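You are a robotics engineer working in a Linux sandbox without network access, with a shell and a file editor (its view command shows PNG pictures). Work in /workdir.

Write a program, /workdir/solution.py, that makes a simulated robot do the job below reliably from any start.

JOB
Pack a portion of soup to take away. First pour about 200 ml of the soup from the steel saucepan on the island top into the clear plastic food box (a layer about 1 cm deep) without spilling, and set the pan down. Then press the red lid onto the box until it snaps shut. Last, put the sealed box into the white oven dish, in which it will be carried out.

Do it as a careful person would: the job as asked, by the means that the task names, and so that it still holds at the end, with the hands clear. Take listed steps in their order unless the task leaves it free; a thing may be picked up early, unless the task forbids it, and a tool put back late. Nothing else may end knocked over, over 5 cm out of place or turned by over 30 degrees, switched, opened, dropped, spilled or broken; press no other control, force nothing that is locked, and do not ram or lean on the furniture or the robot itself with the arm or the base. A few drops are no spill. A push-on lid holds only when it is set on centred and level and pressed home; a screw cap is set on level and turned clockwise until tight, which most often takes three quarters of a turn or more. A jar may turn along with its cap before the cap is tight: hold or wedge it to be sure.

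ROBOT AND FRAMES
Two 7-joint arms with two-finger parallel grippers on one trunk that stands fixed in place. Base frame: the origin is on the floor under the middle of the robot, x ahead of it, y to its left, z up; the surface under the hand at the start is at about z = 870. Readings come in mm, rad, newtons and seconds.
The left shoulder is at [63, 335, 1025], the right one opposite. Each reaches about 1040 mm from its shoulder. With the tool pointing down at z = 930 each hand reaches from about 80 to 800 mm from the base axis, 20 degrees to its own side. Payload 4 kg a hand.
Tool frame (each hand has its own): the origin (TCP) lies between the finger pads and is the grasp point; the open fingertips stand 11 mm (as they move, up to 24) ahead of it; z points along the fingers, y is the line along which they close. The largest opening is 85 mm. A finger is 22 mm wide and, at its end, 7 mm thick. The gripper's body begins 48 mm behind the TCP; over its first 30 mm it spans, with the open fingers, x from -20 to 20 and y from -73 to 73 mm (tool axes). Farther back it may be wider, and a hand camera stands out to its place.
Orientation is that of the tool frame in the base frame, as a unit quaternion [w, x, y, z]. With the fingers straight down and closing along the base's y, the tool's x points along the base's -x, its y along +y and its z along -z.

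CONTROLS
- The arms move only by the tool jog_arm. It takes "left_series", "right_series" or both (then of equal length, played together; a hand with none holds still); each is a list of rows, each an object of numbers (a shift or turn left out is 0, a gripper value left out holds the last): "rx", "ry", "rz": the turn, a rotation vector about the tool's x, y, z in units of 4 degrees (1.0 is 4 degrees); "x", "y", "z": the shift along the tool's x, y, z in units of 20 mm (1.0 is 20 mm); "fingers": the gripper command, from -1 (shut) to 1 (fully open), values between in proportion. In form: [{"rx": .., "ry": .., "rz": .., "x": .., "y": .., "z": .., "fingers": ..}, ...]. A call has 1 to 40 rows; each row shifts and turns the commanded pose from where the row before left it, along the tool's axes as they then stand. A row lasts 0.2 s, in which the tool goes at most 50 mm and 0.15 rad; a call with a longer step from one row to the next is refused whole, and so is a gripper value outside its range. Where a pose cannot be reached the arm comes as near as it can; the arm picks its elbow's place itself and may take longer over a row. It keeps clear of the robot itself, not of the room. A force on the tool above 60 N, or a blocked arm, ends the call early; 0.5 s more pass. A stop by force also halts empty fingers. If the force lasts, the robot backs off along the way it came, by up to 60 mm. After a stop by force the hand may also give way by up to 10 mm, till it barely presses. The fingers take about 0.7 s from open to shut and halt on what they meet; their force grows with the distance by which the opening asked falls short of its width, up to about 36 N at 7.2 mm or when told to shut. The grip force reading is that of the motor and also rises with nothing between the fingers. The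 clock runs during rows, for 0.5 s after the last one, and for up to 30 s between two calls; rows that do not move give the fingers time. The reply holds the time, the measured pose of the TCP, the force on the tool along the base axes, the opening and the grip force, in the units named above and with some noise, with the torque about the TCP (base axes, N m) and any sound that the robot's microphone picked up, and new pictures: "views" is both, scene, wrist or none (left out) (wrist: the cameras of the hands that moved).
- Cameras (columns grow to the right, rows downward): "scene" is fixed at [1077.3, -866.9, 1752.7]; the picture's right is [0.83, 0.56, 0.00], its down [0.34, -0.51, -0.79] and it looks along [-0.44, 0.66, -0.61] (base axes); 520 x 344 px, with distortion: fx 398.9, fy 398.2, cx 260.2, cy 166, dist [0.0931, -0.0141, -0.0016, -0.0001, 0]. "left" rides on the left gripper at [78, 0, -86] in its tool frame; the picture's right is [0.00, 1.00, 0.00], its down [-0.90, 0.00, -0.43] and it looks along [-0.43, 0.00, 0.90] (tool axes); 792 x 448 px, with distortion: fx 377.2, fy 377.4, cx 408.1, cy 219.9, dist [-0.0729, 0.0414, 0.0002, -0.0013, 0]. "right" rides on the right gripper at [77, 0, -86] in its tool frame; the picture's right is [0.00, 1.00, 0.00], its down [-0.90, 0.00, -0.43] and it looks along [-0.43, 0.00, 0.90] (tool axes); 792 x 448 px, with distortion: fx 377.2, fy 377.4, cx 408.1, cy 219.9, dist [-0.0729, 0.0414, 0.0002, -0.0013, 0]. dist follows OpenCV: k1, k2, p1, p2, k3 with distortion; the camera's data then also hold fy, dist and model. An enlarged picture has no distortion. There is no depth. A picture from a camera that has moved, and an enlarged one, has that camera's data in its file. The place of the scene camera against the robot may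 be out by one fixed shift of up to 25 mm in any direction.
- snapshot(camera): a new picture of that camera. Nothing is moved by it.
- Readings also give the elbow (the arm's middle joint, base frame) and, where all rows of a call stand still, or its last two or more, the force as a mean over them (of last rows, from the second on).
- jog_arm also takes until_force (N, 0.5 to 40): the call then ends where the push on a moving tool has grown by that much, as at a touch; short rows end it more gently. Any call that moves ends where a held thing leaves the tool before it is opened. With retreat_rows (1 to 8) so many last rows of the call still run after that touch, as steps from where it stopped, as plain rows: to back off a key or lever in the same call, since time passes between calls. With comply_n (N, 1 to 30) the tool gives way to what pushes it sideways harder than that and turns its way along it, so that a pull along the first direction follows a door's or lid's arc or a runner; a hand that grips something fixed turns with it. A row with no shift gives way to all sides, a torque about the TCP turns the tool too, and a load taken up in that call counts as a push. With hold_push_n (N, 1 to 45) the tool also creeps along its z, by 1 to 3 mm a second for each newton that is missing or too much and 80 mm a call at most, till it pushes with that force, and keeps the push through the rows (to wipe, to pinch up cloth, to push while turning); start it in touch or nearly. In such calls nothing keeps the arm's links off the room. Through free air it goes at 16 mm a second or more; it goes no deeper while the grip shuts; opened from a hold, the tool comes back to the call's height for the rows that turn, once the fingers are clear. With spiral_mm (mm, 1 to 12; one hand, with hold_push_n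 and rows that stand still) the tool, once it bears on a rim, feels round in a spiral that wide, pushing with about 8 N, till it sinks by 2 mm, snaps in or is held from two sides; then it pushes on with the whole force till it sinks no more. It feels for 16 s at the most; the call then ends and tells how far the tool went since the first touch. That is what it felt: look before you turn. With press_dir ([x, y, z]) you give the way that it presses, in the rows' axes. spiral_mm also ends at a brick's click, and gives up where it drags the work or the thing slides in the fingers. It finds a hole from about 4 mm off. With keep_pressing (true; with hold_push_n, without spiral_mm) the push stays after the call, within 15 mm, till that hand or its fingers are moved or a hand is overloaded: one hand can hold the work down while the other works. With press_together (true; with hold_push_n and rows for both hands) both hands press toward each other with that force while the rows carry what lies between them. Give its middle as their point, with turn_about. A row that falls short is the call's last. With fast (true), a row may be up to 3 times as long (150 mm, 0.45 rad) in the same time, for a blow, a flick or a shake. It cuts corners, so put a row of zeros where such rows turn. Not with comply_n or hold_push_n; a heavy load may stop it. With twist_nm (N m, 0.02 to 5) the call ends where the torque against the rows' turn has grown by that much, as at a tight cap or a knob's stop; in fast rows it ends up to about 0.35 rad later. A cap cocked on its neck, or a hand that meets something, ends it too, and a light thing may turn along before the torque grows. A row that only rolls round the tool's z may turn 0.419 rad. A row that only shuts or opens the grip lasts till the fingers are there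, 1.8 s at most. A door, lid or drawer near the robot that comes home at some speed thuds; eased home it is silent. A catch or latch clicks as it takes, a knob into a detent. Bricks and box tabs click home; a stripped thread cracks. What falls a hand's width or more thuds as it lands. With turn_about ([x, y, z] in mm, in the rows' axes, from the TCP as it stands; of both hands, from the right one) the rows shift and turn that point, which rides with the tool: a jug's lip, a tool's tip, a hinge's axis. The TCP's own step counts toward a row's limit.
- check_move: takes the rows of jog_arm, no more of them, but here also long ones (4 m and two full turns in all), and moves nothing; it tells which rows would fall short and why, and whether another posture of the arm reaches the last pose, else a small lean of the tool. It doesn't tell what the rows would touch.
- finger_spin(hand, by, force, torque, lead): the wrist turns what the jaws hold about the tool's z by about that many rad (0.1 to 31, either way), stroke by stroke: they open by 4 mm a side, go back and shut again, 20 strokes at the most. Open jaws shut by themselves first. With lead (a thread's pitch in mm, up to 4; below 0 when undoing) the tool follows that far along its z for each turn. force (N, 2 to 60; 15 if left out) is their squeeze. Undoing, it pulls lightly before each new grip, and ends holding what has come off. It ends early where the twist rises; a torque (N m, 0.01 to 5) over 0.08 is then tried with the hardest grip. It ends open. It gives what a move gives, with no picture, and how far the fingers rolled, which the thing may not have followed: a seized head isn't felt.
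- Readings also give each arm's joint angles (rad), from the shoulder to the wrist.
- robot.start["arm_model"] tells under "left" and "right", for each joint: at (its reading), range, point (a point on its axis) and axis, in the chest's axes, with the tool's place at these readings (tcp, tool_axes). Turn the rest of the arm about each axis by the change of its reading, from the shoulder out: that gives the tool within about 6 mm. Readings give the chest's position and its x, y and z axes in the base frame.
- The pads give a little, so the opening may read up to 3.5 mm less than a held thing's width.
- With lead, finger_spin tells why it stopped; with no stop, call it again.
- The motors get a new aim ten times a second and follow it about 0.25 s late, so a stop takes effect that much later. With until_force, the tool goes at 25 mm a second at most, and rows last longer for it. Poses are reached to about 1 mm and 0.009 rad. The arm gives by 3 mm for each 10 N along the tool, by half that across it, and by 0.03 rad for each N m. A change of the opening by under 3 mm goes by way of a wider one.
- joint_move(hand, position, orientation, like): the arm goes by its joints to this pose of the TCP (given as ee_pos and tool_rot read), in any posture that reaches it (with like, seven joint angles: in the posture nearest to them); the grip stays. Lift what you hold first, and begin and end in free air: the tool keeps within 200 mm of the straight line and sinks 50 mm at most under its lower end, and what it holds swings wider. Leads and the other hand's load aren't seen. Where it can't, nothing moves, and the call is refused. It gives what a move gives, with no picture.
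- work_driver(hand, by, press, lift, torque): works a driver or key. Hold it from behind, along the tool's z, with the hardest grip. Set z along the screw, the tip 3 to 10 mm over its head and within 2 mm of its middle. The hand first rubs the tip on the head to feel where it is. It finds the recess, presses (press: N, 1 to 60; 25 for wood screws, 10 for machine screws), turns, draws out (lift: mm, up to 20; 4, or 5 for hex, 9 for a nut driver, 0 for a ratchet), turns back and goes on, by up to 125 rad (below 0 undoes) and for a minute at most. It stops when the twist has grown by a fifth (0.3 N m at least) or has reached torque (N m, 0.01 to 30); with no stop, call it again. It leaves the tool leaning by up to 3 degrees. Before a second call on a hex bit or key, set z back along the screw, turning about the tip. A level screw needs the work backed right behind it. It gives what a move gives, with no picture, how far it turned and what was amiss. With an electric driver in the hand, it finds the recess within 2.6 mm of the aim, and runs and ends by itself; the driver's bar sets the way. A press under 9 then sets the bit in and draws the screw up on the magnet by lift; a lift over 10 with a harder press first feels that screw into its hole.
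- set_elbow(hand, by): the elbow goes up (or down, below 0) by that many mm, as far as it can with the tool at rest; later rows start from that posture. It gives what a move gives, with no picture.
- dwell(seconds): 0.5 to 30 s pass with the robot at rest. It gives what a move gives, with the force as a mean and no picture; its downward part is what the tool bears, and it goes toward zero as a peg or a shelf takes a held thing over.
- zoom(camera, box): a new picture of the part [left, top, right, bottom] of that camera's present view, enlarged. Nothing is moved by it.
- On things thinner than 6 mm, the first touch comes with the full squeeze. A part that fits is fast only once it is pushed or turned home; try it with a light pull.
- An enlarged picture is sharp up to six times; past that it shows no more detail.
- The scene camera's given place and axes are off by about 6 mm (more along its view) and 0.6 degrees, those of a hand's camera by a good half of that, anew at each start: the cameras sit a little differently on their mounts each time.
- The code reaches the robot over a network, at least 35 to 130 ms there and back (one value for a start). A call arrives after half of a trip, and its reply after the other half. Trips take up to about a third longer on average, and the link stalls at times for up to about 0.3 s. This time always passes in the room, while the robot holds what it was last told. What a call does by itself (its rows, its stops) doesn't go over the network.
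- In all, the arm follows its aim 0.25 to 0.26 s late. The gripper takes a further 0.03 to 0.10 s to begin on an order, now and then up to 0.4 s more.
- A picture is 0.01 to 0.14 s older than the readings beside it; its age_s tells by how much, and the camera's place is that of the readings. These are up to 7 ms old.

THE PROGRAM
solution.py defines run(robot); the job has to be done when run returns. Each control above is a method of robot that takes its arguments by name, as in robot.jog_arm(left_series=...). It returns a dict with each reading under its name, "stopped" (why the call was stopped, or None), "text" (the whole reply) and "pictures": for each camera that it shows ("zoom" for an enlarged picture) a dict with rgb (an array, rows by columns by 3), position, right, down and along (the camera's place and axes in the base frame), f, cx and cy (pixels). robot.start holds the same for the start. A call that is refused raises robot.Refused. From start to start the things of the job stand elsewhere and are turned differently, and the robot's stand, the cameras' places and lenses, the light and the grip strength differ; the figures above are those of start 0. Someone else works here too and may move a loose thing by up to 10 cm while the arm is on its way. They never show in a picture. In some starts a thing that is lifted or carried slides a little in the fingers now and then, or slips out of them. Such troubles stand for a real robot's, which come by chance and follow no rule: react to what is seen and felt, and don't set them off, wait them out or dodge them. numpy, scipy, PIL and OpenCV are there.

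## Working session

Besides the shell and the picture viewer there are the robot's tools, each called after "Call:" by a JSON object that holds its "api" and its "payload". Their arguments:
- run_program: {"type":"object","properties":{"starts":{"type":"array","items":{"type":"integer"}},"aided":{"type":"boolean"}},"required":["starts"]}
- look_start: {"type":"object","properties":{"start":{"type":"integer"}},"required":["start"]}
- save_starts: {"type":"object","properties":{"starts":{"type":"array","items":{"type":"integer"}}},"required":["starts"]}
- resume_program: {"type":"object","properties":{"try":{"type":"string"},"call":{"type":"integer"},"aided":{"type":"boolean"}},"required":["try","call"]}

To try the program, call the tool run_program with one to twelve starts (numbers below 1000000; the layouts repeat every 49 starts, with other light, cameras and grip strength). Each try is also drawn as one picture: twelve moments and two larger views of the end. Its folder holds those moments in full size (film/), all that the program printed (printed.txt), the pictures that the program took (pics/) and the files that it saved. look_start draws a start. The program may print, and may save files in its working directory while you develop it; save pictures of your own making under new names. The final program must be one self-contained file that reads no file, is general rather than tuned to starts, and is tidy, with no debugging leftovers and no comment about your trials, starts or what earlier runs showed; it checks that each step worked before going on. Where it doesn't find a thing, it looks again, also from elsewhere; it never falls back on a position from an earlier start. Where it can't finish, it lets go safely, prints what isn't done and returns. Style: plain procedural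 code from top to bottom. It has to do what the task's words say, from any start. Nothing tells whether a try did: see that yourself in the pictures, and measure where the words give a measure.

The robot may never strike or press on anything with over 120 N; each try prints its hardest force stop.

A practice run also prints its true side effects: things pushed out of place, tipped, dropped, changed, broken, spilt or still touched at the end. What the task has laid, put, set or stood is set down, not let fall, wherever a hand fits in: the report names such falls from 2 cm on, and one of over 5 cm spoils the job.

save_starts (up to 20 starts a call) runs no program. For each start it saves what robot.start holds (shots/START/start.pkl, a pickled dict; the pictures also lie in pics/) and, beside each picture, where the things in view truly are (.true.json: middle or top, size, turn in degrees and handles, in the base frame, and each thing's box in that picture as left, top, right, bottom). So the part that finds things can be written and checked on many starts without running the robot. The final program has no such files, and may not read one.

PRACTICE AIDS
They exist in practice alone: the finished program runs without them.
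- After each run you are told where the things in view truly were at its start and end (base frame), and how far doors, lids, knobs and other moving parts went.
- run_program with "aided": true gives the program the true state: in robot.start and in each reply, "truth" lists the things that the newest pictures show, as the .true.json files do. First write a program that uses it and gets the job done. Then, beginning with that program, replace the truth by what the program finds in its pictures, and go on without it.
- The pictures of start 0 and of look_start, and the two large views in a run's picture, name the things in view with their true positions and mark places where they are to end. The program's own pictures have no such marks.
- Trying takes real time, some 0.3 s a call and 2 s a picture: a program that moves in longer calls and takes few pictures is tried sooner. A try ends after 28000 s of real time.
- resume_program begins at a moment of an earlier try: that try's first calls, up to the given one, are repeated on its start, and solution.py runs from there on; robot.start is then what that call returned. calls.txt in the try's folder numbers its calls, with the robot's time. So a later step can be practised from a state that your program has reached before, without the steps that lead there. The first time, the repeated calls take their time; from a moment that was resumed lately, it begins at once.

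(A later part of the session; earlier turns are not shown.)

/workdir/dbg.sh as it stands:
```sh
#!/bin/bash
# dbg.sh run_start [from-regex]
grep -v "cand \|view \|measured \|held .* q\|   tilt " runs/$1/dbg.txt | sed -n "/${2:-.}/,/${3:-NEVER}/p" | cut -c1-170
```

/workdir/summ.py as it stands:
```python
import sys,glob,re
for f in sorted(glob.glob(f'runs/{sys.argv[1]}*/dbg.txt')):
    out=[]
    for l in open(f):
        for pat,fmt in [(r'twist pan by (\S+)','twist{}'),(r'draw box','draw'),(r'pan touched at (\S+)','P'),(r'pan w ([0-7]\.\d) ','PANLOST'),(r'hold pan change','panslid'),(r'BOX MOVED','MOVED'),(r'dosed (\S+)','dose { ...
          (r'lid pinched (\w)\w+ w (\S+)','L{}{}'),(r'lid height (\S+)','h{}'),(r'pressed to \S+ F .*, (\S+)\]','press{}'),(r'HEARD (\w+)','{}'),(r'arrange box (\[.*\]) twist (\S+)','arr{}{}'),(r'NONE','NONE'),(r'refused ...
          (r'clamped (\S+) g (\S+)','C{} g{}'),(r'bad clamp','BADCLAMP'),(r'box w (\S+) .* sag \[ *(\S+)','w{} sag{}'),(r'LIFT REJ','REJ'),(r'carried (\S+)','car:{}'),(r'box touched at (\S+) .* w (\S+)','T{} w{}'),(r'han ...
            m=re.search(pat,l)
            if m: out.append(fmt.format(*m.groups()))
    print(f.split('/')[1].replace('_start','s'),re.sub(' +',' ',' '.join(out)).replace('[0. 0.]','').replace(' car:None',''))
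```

```bash
cd /workdir; for n in job see core; do cp src/$n.py src/${n}_v9.py; done; python3 summ.py 054; ./dbg.sh 054_start22 . dosed | grep -v "pan w"; grep -h "tilt " runs/054_start62/dbg.txt | awk '{printf "%s:%s ", $3,$5}'
```

```text
054s21 draw P dose 2.06 LT11.9 h53.4 snap press15.6 arr-30 C20.7 g22.6 w20.4 sag1.3 T34.3 w19.6 rim in[33.9 -4.1 55.7]
054s22 draw draw P dose 1.87 LT12.2 h52.6 snap press15.1 arr-75 C20.3 g21.5 w20.3 sag2.2 T36.9 w19.3 pop rim snap press14.3 in[-24.7 0.3 54.4]
054s42 P dose 1.96 LT12.0 h52.9 snap press15.1 arr75 C20.4 g24.6 w20.4 sag2.9 T34.8 w19.8 rim in[-30.7 -6.5 56.5]
054s47 P dose 2.11 LT11.9 h53.1 snap press13.7 C20.7 g32.8 w20.4 sag2.5 T16.2 w20.4 rim in[10.2 -5. 54.7]
054s48 twist140 P dose 2.06 LT12.0 h53.4 snap press12.1 arr-60 C20.6 g31.8 w20.6 sag2.6 T16.5 w20.6 rim in[25.5 -8.1 54.7]
054s50 twist-40 P dose 1.89 LT12.0 h52.9 snap press16.7 arr75 C20.5 g23.8 w20.5 sag3.1 T37.9 w18.8 rim in[-25.3 -10.6 55.3]
054s54 twist-60 P dose 2.16 LT12.0 h53.0 snap press14.1 arr-75 C20.8 g26.8 w20.5 sag2. T17.0 w20.5 rim in[10.7 -5.1 58. ]
054s58 P dose 2.11 LT12.1 h53.1 snap press12.5 arr30 C20.9 g38.1 w20.4 sag2.5 T17.4 w20.4 in[-29.5 -6.9 53.9]
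054s59 twist-20 P PANLOST twist-20 P dose 2.25 LT12.2 h52.8 snap press15.1 arr-75 C20.8 g36.9 w20.4 sag2.4 T15.1 w20.4 in[28.2 2. 55.9]
054s62 P dose 1.91 LT11.8 h52.7 snap press13.4 arr75 C20.2 g44.8 w20.2 sag1.9 T14.0 w20.2 in[29.1 11.6 54.9]
054s63 twist-40 P dose 2.05 LT12.1 h52.9 snap press15.8 arr-60 C20.6 g37.0 w20.3 sag1.8 T13.9 w20.3 rim in[ 2.8 -10.6 55.9]
054s65 P dose 1.88 REF LT12.2 REF h52.8 snap press13.7 arr75 C20.5 g21.9 w20.5 sag2.2 T21.2 w19.8 in[31.1 3.5 56.6]
20s found pan [ 714.3 -455.5  870. ] 25 #2 err [ 3.  -1.  -0.5] rot [0. 0. 0.]
29s found box [684.5 -54.3 870. ] 95 #4 err [ 2.4 -3.8  0. ] rot [ 0.   0.  -0.2]
38s found lid [387.3 223.7 877.2] -0 #6 err [-3.1  3.7  2.8] rot [ 0.   1.4 -0.2]
47s found dish [878.9 263.5 870. ] 28 #8 err [-0.2  4.1  0. ] rot [ 0.   0.  -0.2]
47s draw box [-120.    0.]
47s slide box right grasp 3
59s   measure box #9 err [4.6 1.4 0. ] rot [ 0.   0.  -0.4]
66s pinch at -13.8
74s slid w 0.0 F [-0.4, 0.0, -0.3] None
82s found pan [ 714.2 -454.7  870. ] 25 #10 err [ 3.2 -0.2 -0.5] rot [0.  0.  0.4]
95s found box [771.9 -54.6 870. ] 95 #13 err [ 3.  -4.2  0. ] rot [ 0.   0.  -0.4]
102s found lid [386.8 223.5 877.5] -0 #14 err [-3.5  3.5  3.2] rot [ 1.   1.1 -0.4]
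107s found dish [876.6 261.6 870. ] 28 #15 err [-3.2  3.5  0. ] rot [ 0.   0.  -0.2]
107s draw box [-220.    0.]
107s slide box right grasp 11
123s   measure box #16 err [1.1 8.2 0. ] rot [ 0.  0. -1.]
131s pinch at -15.0
143s slid w 8.4 F [2.0, -1.1, 3.0] None
155s found pan [ 714.3 -454.7  870. ] 25 #17 err [ 3.3 -0.1 -0.5] rot [0.  0.  0.1]
159s found box [557.8 -50.4 870. ] 92 #18 err [ 3.5 -2.9  0. ] rot [0.  0.  0.1]
159s plan right heading 105 pan yaw 25 swivel 0 [-0.2  0.4  0.5  1.4 -0.8  1.2  1.4]
167s   measure pan #20 err [ 2.1  1.1 -0.5] rot [0.  0.  0.2]
169s   measure pan #21 err [ 1.5  0.5 -0.5] rot [0. 0. 1.]
173s pan touched at -0.1
196s #24 err [ 1.2 -1.   5.2] rot [-0.4 -1.7  0.3] clearance 93
235s dosed 1.87 #25 err [ 1.1 -1.6  5.8] rot [-0.2 -2.1 -0.1] clearance 91
251s pan low, load 4.3; down 936.7 [0.5, 0.1, -4.5]
262s found lid [386.7 223.3 877.7] -0 #26 err [-3.6  3.3  3.5] rot [ 0.1  0.4 -0.3]
271s found box [557.8 -50.4 870. ] 92 #27 err [ 3.5 -2.9  0. ] rot [0.  0.  0.1]
271s lid plan right [ 0.9  0.7 -0.2  0.9  0.2  1.6 -1.1]
278s   measure lid #28 err [-6.1 -0.4  2.7] rot [ 0.4 -0.1  0. ]
280s   measure lid #29 err [-6.1  0.3  2.6] rot [ 0.7 -0.1 -0.5]
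286s pinch at -4.1
288s lid pinched True w 12.2 None
298s   measure box #30 err [ 4.3 -0.4  0. ] rot [0.  0.  0.4]
302s    hold lid change [10.2 -1.2  0.6] [-0.5 -1.   0.1] #31 err [ 4.6 -0.5  0.3] rot [ 3.9  6.3 -0.5]
310s lid height 52.6 tcp 959.5
326s press from 959.0
329s HEARD snap
330s pressed to 957.5 F [-3.8, -2.0, 15.1]
341s found lid [545.7 -64.4 924.1] 93 #32 err [ 3.4 -3.8  3.6] rot [ 0.3 -0.7 -0.4]
351s found dish [876.6 261.8 870. ] 28 #33 err [-3.   3.7  0. ] rot [ 0.   0.  -0.2]
351s arrange box [0. 0.] twist -75
351s slide lid right grasp 3
362s   measure lid #34 err [5.8 0.4 1.4] rot [ 0.6 -0.1 -0.9]
369s pinch at -2.7
376s slid w 12.1 F [-1.3, 0.1, 5.3] None
383s found lid [539.2 -58.9 923.8] 18 #35 err [5.2 2.6 3.3] rot [ 0.9 -0.3 -0.2]
393s found dish [876.5 261.6 870. ] 28 #36 err [-3.2  3.6  0. ] rot [ 0.   0.  -0.2]
393s pack plan left goal [-30.  -2.] 0 [-0.3  0.3 -0.4  1.9 -1.2  0.8  0.4]
400s   measure lid #37 err [-0.9  4.5  1.4] rot [-0.4 -0.  -1.2]
402s   measure lid #38 err [-3.9  0.8  0.8] rot [ 0.5 -0.1  1.5]
409s clamped 20.3 g 21.5
418s    hold lid change [-1.9  0.4 -3.2] [2.2 0.3 0.4] #39 err [-7.8 -1.9  2. ] rot [-22.8   0.5   1. ]
418s box w 20.3 [0.25, 0.16, 0.0] sag [2.2 0.3 0.4]
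428s carried None w 20.3 [0.23, 0.15, 0.01]
434s box touched at 36.9 [-1.4  0.3  0.2] w 19.3 [-0.3, 0.0, -2.7] [0.25, 0.16, -0.01]
435s HEARD pop
439s hand on rim
443s released F [1.2, -0.6, 1.3] None
450s found lid [854.4 250.9 926.4] 28 #40 err [-0.5  2.4 -2.1] rot [0.3 0.6 0.4]
459s press from 966.4
464s HEARD snap
466s pressed to 964.9 F [-4.2, 0.0, 14.3]
472s found lid [854.5 250.7 924.4] 28 #41 err [-1.4  2.7 -2.1] rot [0.1 0.6 0.4]
475s found dish [876.5 261.9 870. ] 28 #42 err [-3.1  3.8  0. ] rot [ 0.   0.  -0.2]
475s in dish [-24.7   0.3  54.4] [0.1 0.6 0.6]
35.0:-0.15 37.0:0.26 39.0:0.27 41.0:0.41 43.0:0.77 44.4:1.10 45.5:1.41 46.1:1.50 46.7:1.94 47.1:1.49 47.6:2.18 
```

View /workdir/runs/054_start62/film.png

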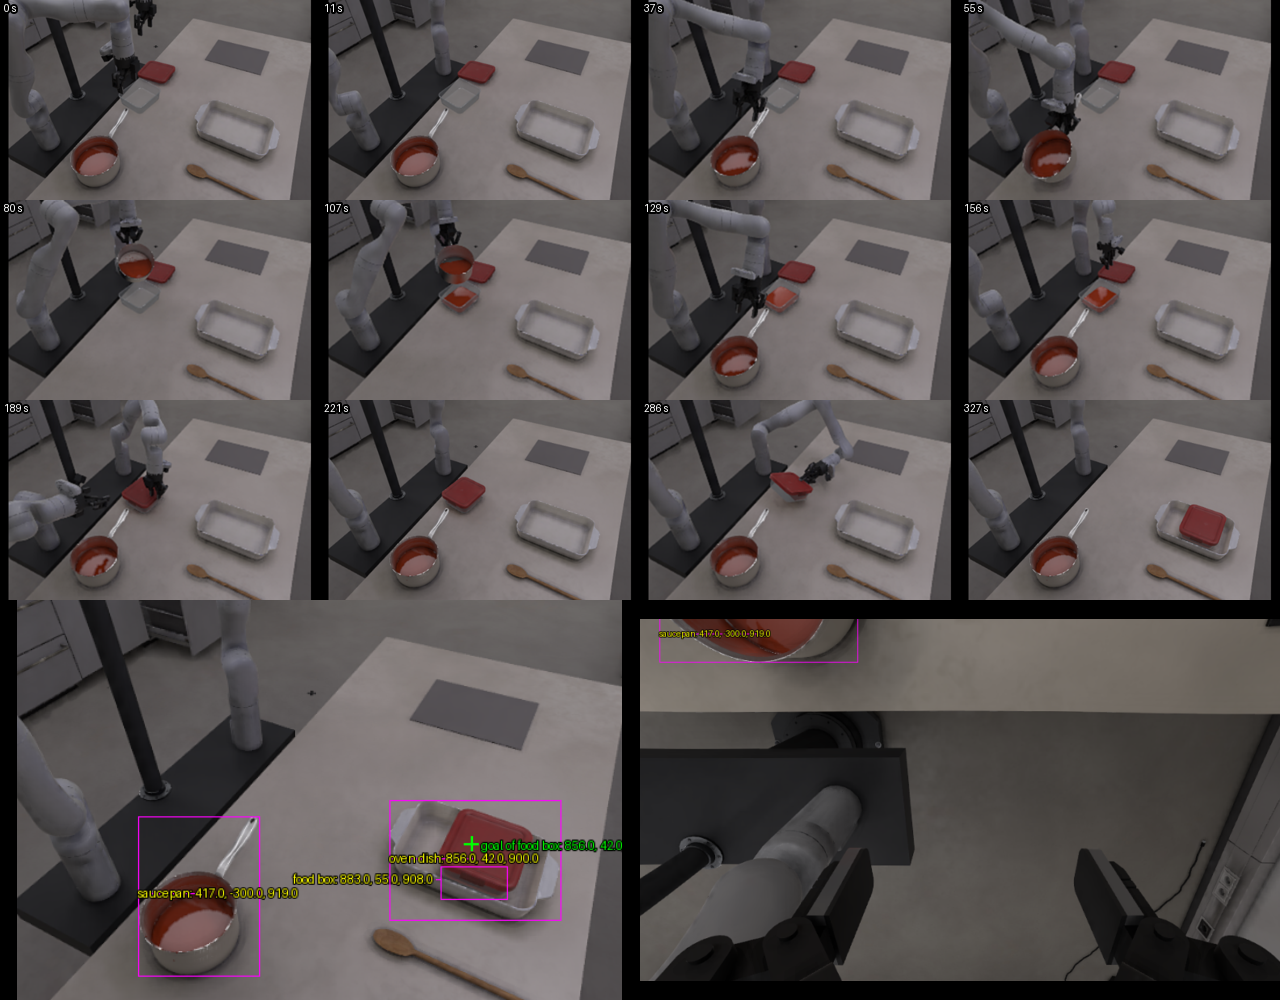

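```bash
cd /workdir && python3 - <<'E'
import glob,re,numpy as np
R=[];res=[]
for f in sorted(glob.glob('runs/05[1-4]*/dbg.txt')):
    s=open(f).read()
    T=np.array(re.findall(r'tilt (\S+) poured (\S+)',s),float); m=re.findall(r'dosed (\S+) .* rot \[ *\S+ +(\S+)',s)
    if len(m)!=1: continue
    d,sag=map(float,m[0]); w=re.findall(r'box weight (\S+)',s)
    rounds=1+(np.diff(T[:,0])<=0).sum()
    R.append((T[:,0].max()+sag,d,T[-1,1],rounds,float(w[0])-1.68 if w else np.nan,f.split('/')[1]))
    res+= [(t+sag,p) for t,p in T]
for r in sorted(R): print('%.1f dosed %.2f last %.2f rounds %d box %.2f %s'%r)
res=np.array(res)
for t in range(33,49): 
    k=(res[:,0]>=t)&(res[:,0]<t+1); 
    if k.any(): print(t,k.sum(),res[k,1].mean().round(2),res[k,1].std().round(2),end=' | ')
E
```

```text
40.3 dosed 2.06 last 2.06 rounds 1 box nan 054_start21
42.5 dosed 1.87 last 2.08 rounds 1 box nan 054_start22
43.0 dosed 1.96 last 1.97 rounds 1 box nan 054_start42
44.3 dosed 2.06 last 2.10 rounds 1 box nan 052_start37
44.5 dosed 1.98 last 2.08 rounds 1 box nan 053_start42
44.6 dosed 2.28 last 2.22 rounds 1 box 2.32 051_start15
45.5 dosed 2.09 last 1.99 rounds 1 box 1.95 051_start22
45.5 dosed 2.11 last 2.16 rounds 1 box nan 052_start42
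45.6 dosed 2.07 last 2.13 rounds 1 box nan 052_start22
45.6 dosed 1.89 last 2.11 rounds 1 box nan 052_start21
46.0 dosed 1.88 last 2.04 rounds 1 box nan 054_start65
46.4 dosed 2.11 last 1.97 rounds 1 box 2.11 051_start29
46.7 dosed 1.90 last 2.18 rounds 1 box nan 053_start22
46.7 dosed 2.00 last 1.97 rounds 1 box nan 052_start36
46.7 dosed 2.15 last 2.03 rounds 3 box nan 052_start43
47.0 dosed 1.99 last 2.02 rounds 1 box 1.97 051_start26
47.0 dosed 2.08 last 2.18 rounds 1 box 1.61 051_start44
47.4 dosed 2.03 last 2.12 rounds 2 box 1.84 051_start31
47.4 dosed 2.12 last 2.15 rounds 1 box 2.03 051_start23
47.4 dosed 2.25 last 2.16 rounds 1 box nan 054_start59
47.4 dosed 1.98 last 2.14 rounds 1 box nan 052_start41
47.5 dosed 2.02 last 2.16 rounds 1 box 2.01 051_start27
47.6 dosed 2.22 last 2.12 rounds 1 box nan 052_start39
47.7 dosed 2.16 last 2.20 rounds 1 box nan 054_start54
47.8 dosed 1.87 last 2.01 rounds 1 box nan 052_start40
48.0 dosed 1.88 last 2.00 rounds 2 box nan 052_start34
48.2 dosed 2.06 last 2.08 rounds 1 box nan 054_start48
48.2 dosed 2.14 last 1.98 rounds 1 box 2.14 051_start30
48.2 dosed 2.01 last 2.08 rounds 1 box nan 052_start27
48.2 dosed 2.05 last 2.18 rounds 1 box nan 054_start63
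48.4 dosed 1.89 last 2.12 rounds 1 box nan 054_start50
48.4 dosed 1.91 last 2.18 rounds 1 box nan 054_start62
48.4 dosed 2.12 last 2.13 rounds 1 box nan 052_start46
48.6 dosed 2.11 last 2.10 rounds 1 box nan 054_start58
48.9 dosed 2.02 last 2.19 rounds 2 box 1.98 051_start33
49.0 dosed 1.99 last 2.11 rounds 1 box 2.12 051_start24
49.2 dosed 2.11 last 2.01 rounds 1 box nan 054_start47
33 5 -0.01 0.06 | 34 11 -0.01 0.16 | 35 25 0.01 0.18 | 36 12 0.08 0.17 | 37 25 0.08 0.21 | 38 12 0.22 0.32 | 39 27 0.32 0.5 | 40 14 0.62 0.56 | 41 30 0.59 0.53 | 42 17 1.15 0.46 | 43 34 1.08 0.51 | 44 28 1.41 0.41 | 45 43 1.51 0.39 | 46 46 1.69 0.26 | 47 45 1.8 0.25 | 48 20 1.96 0.18 | 
```

```bash
cd /workdir; ls; ls src runs | tail -60; wc -l src/core.py src/see.py src/job.py; cat strip.py
```

```text
__pycache__
build.sh
build0.sh
dbg.sh
e1.py
e10.py
e11.py
e12.py
e13.py
e14.py
e2.py
e3.py
e4.py
e5.py
e6.py
e7.py
e8.py
e9.py
ed.py
kin0.py
last.sh
lib0.py
logs.py
mont.py
pics
plantest.py
pourlog.py
reach1.py
runs
shots
solution.py
src
start0
strip.py
summ.py
tab.py
v1.py
v10.py
v11.py
v12.py
v13.py
v14.py
v15.py
v16.py
v17.py
v18.py
v19.py
v2.py
v3.py
v4.py
v4s.py
v5.py
v6.py
v7.py
v8.py
v9.py
vdev.py
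view
vt.py
052_start21
052_start22
052_start27
052_start34
052_start36
052_start37
052_start39
052_start40
052_start41
052_start42
052_start43
052_start46
053_start22
053_start42
054_start21
054_start22
054_start42
054_start47
054_start48
054_start50
054_start54
054_start58
054_start59
054_start62
054_start63
054_start65

src:
aid.py
aid0.py
core.py
core_v3.py
core_v8.py
core_v9.py
job.py
job_v1.py
job_v2.py
job_v3.py
job_v4.py
job_v5.py
job_v6.py
job_v7.py
job_v8.py
job_v9.py
see.py
see0.py
see_v1.py
see_v3.py
see_v4.py
see_v5.py
see_v6.py
see_v8.py
see_v9.py
t1.py
x1.py
x2.py
x3.py
x4.py
x5.py
x6.py
  274 src/core.py
  269 src/see.py
  672 src/job.py
 1215 total
import re,ast,sys
src=''.join(open(f'src/{n}.py').read() for n in ('core','see','job'))
out=''.join(l for l in src.splitlines(True) if not l.strip().startswith('DBG('))
out=out.replace('except robot.Refused as e:','except robot.Refused:')
ast.parse(out)
open(sys.argv[1] if len(sys.argv)>1 else 'solution.py','w').write(out)
# unused names
t=ast.parse(out)
loads={n.id for n in ast.walk(t) if isinstance(n,ast.Name) and isinstance(n.ctx,ast.Load)}
for n in t.body:
    if isinstance(n,ast.FunctionDef):
        if n.name not in loads and n.name!='run': print('unused fn',n.name)
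        st={x.id for x in ast.walk(n) if isinstance(x,ast.Name) and isinstance(x.ctx,ast.Store)}|{a.arg for a in n.args.args}
        ld={x.id for x in ast.walk(n) if isinstance(x,ast.Name) and isinstance(x.ctx,ast.Load)}
        for u in st-ld-{'_'}: print('unused',n.name,u)
    if isinstance(n,ast.Assign):
        for x in ast.walk(n):
            if isinstance(x,ast.Name) and isinstance(x.ctx,ast.Store) and x.id not in loads: print('unused const',x.id)
print(len(out.splitlines()),'lines, longest',max(map(len,out.splitlines())))
```

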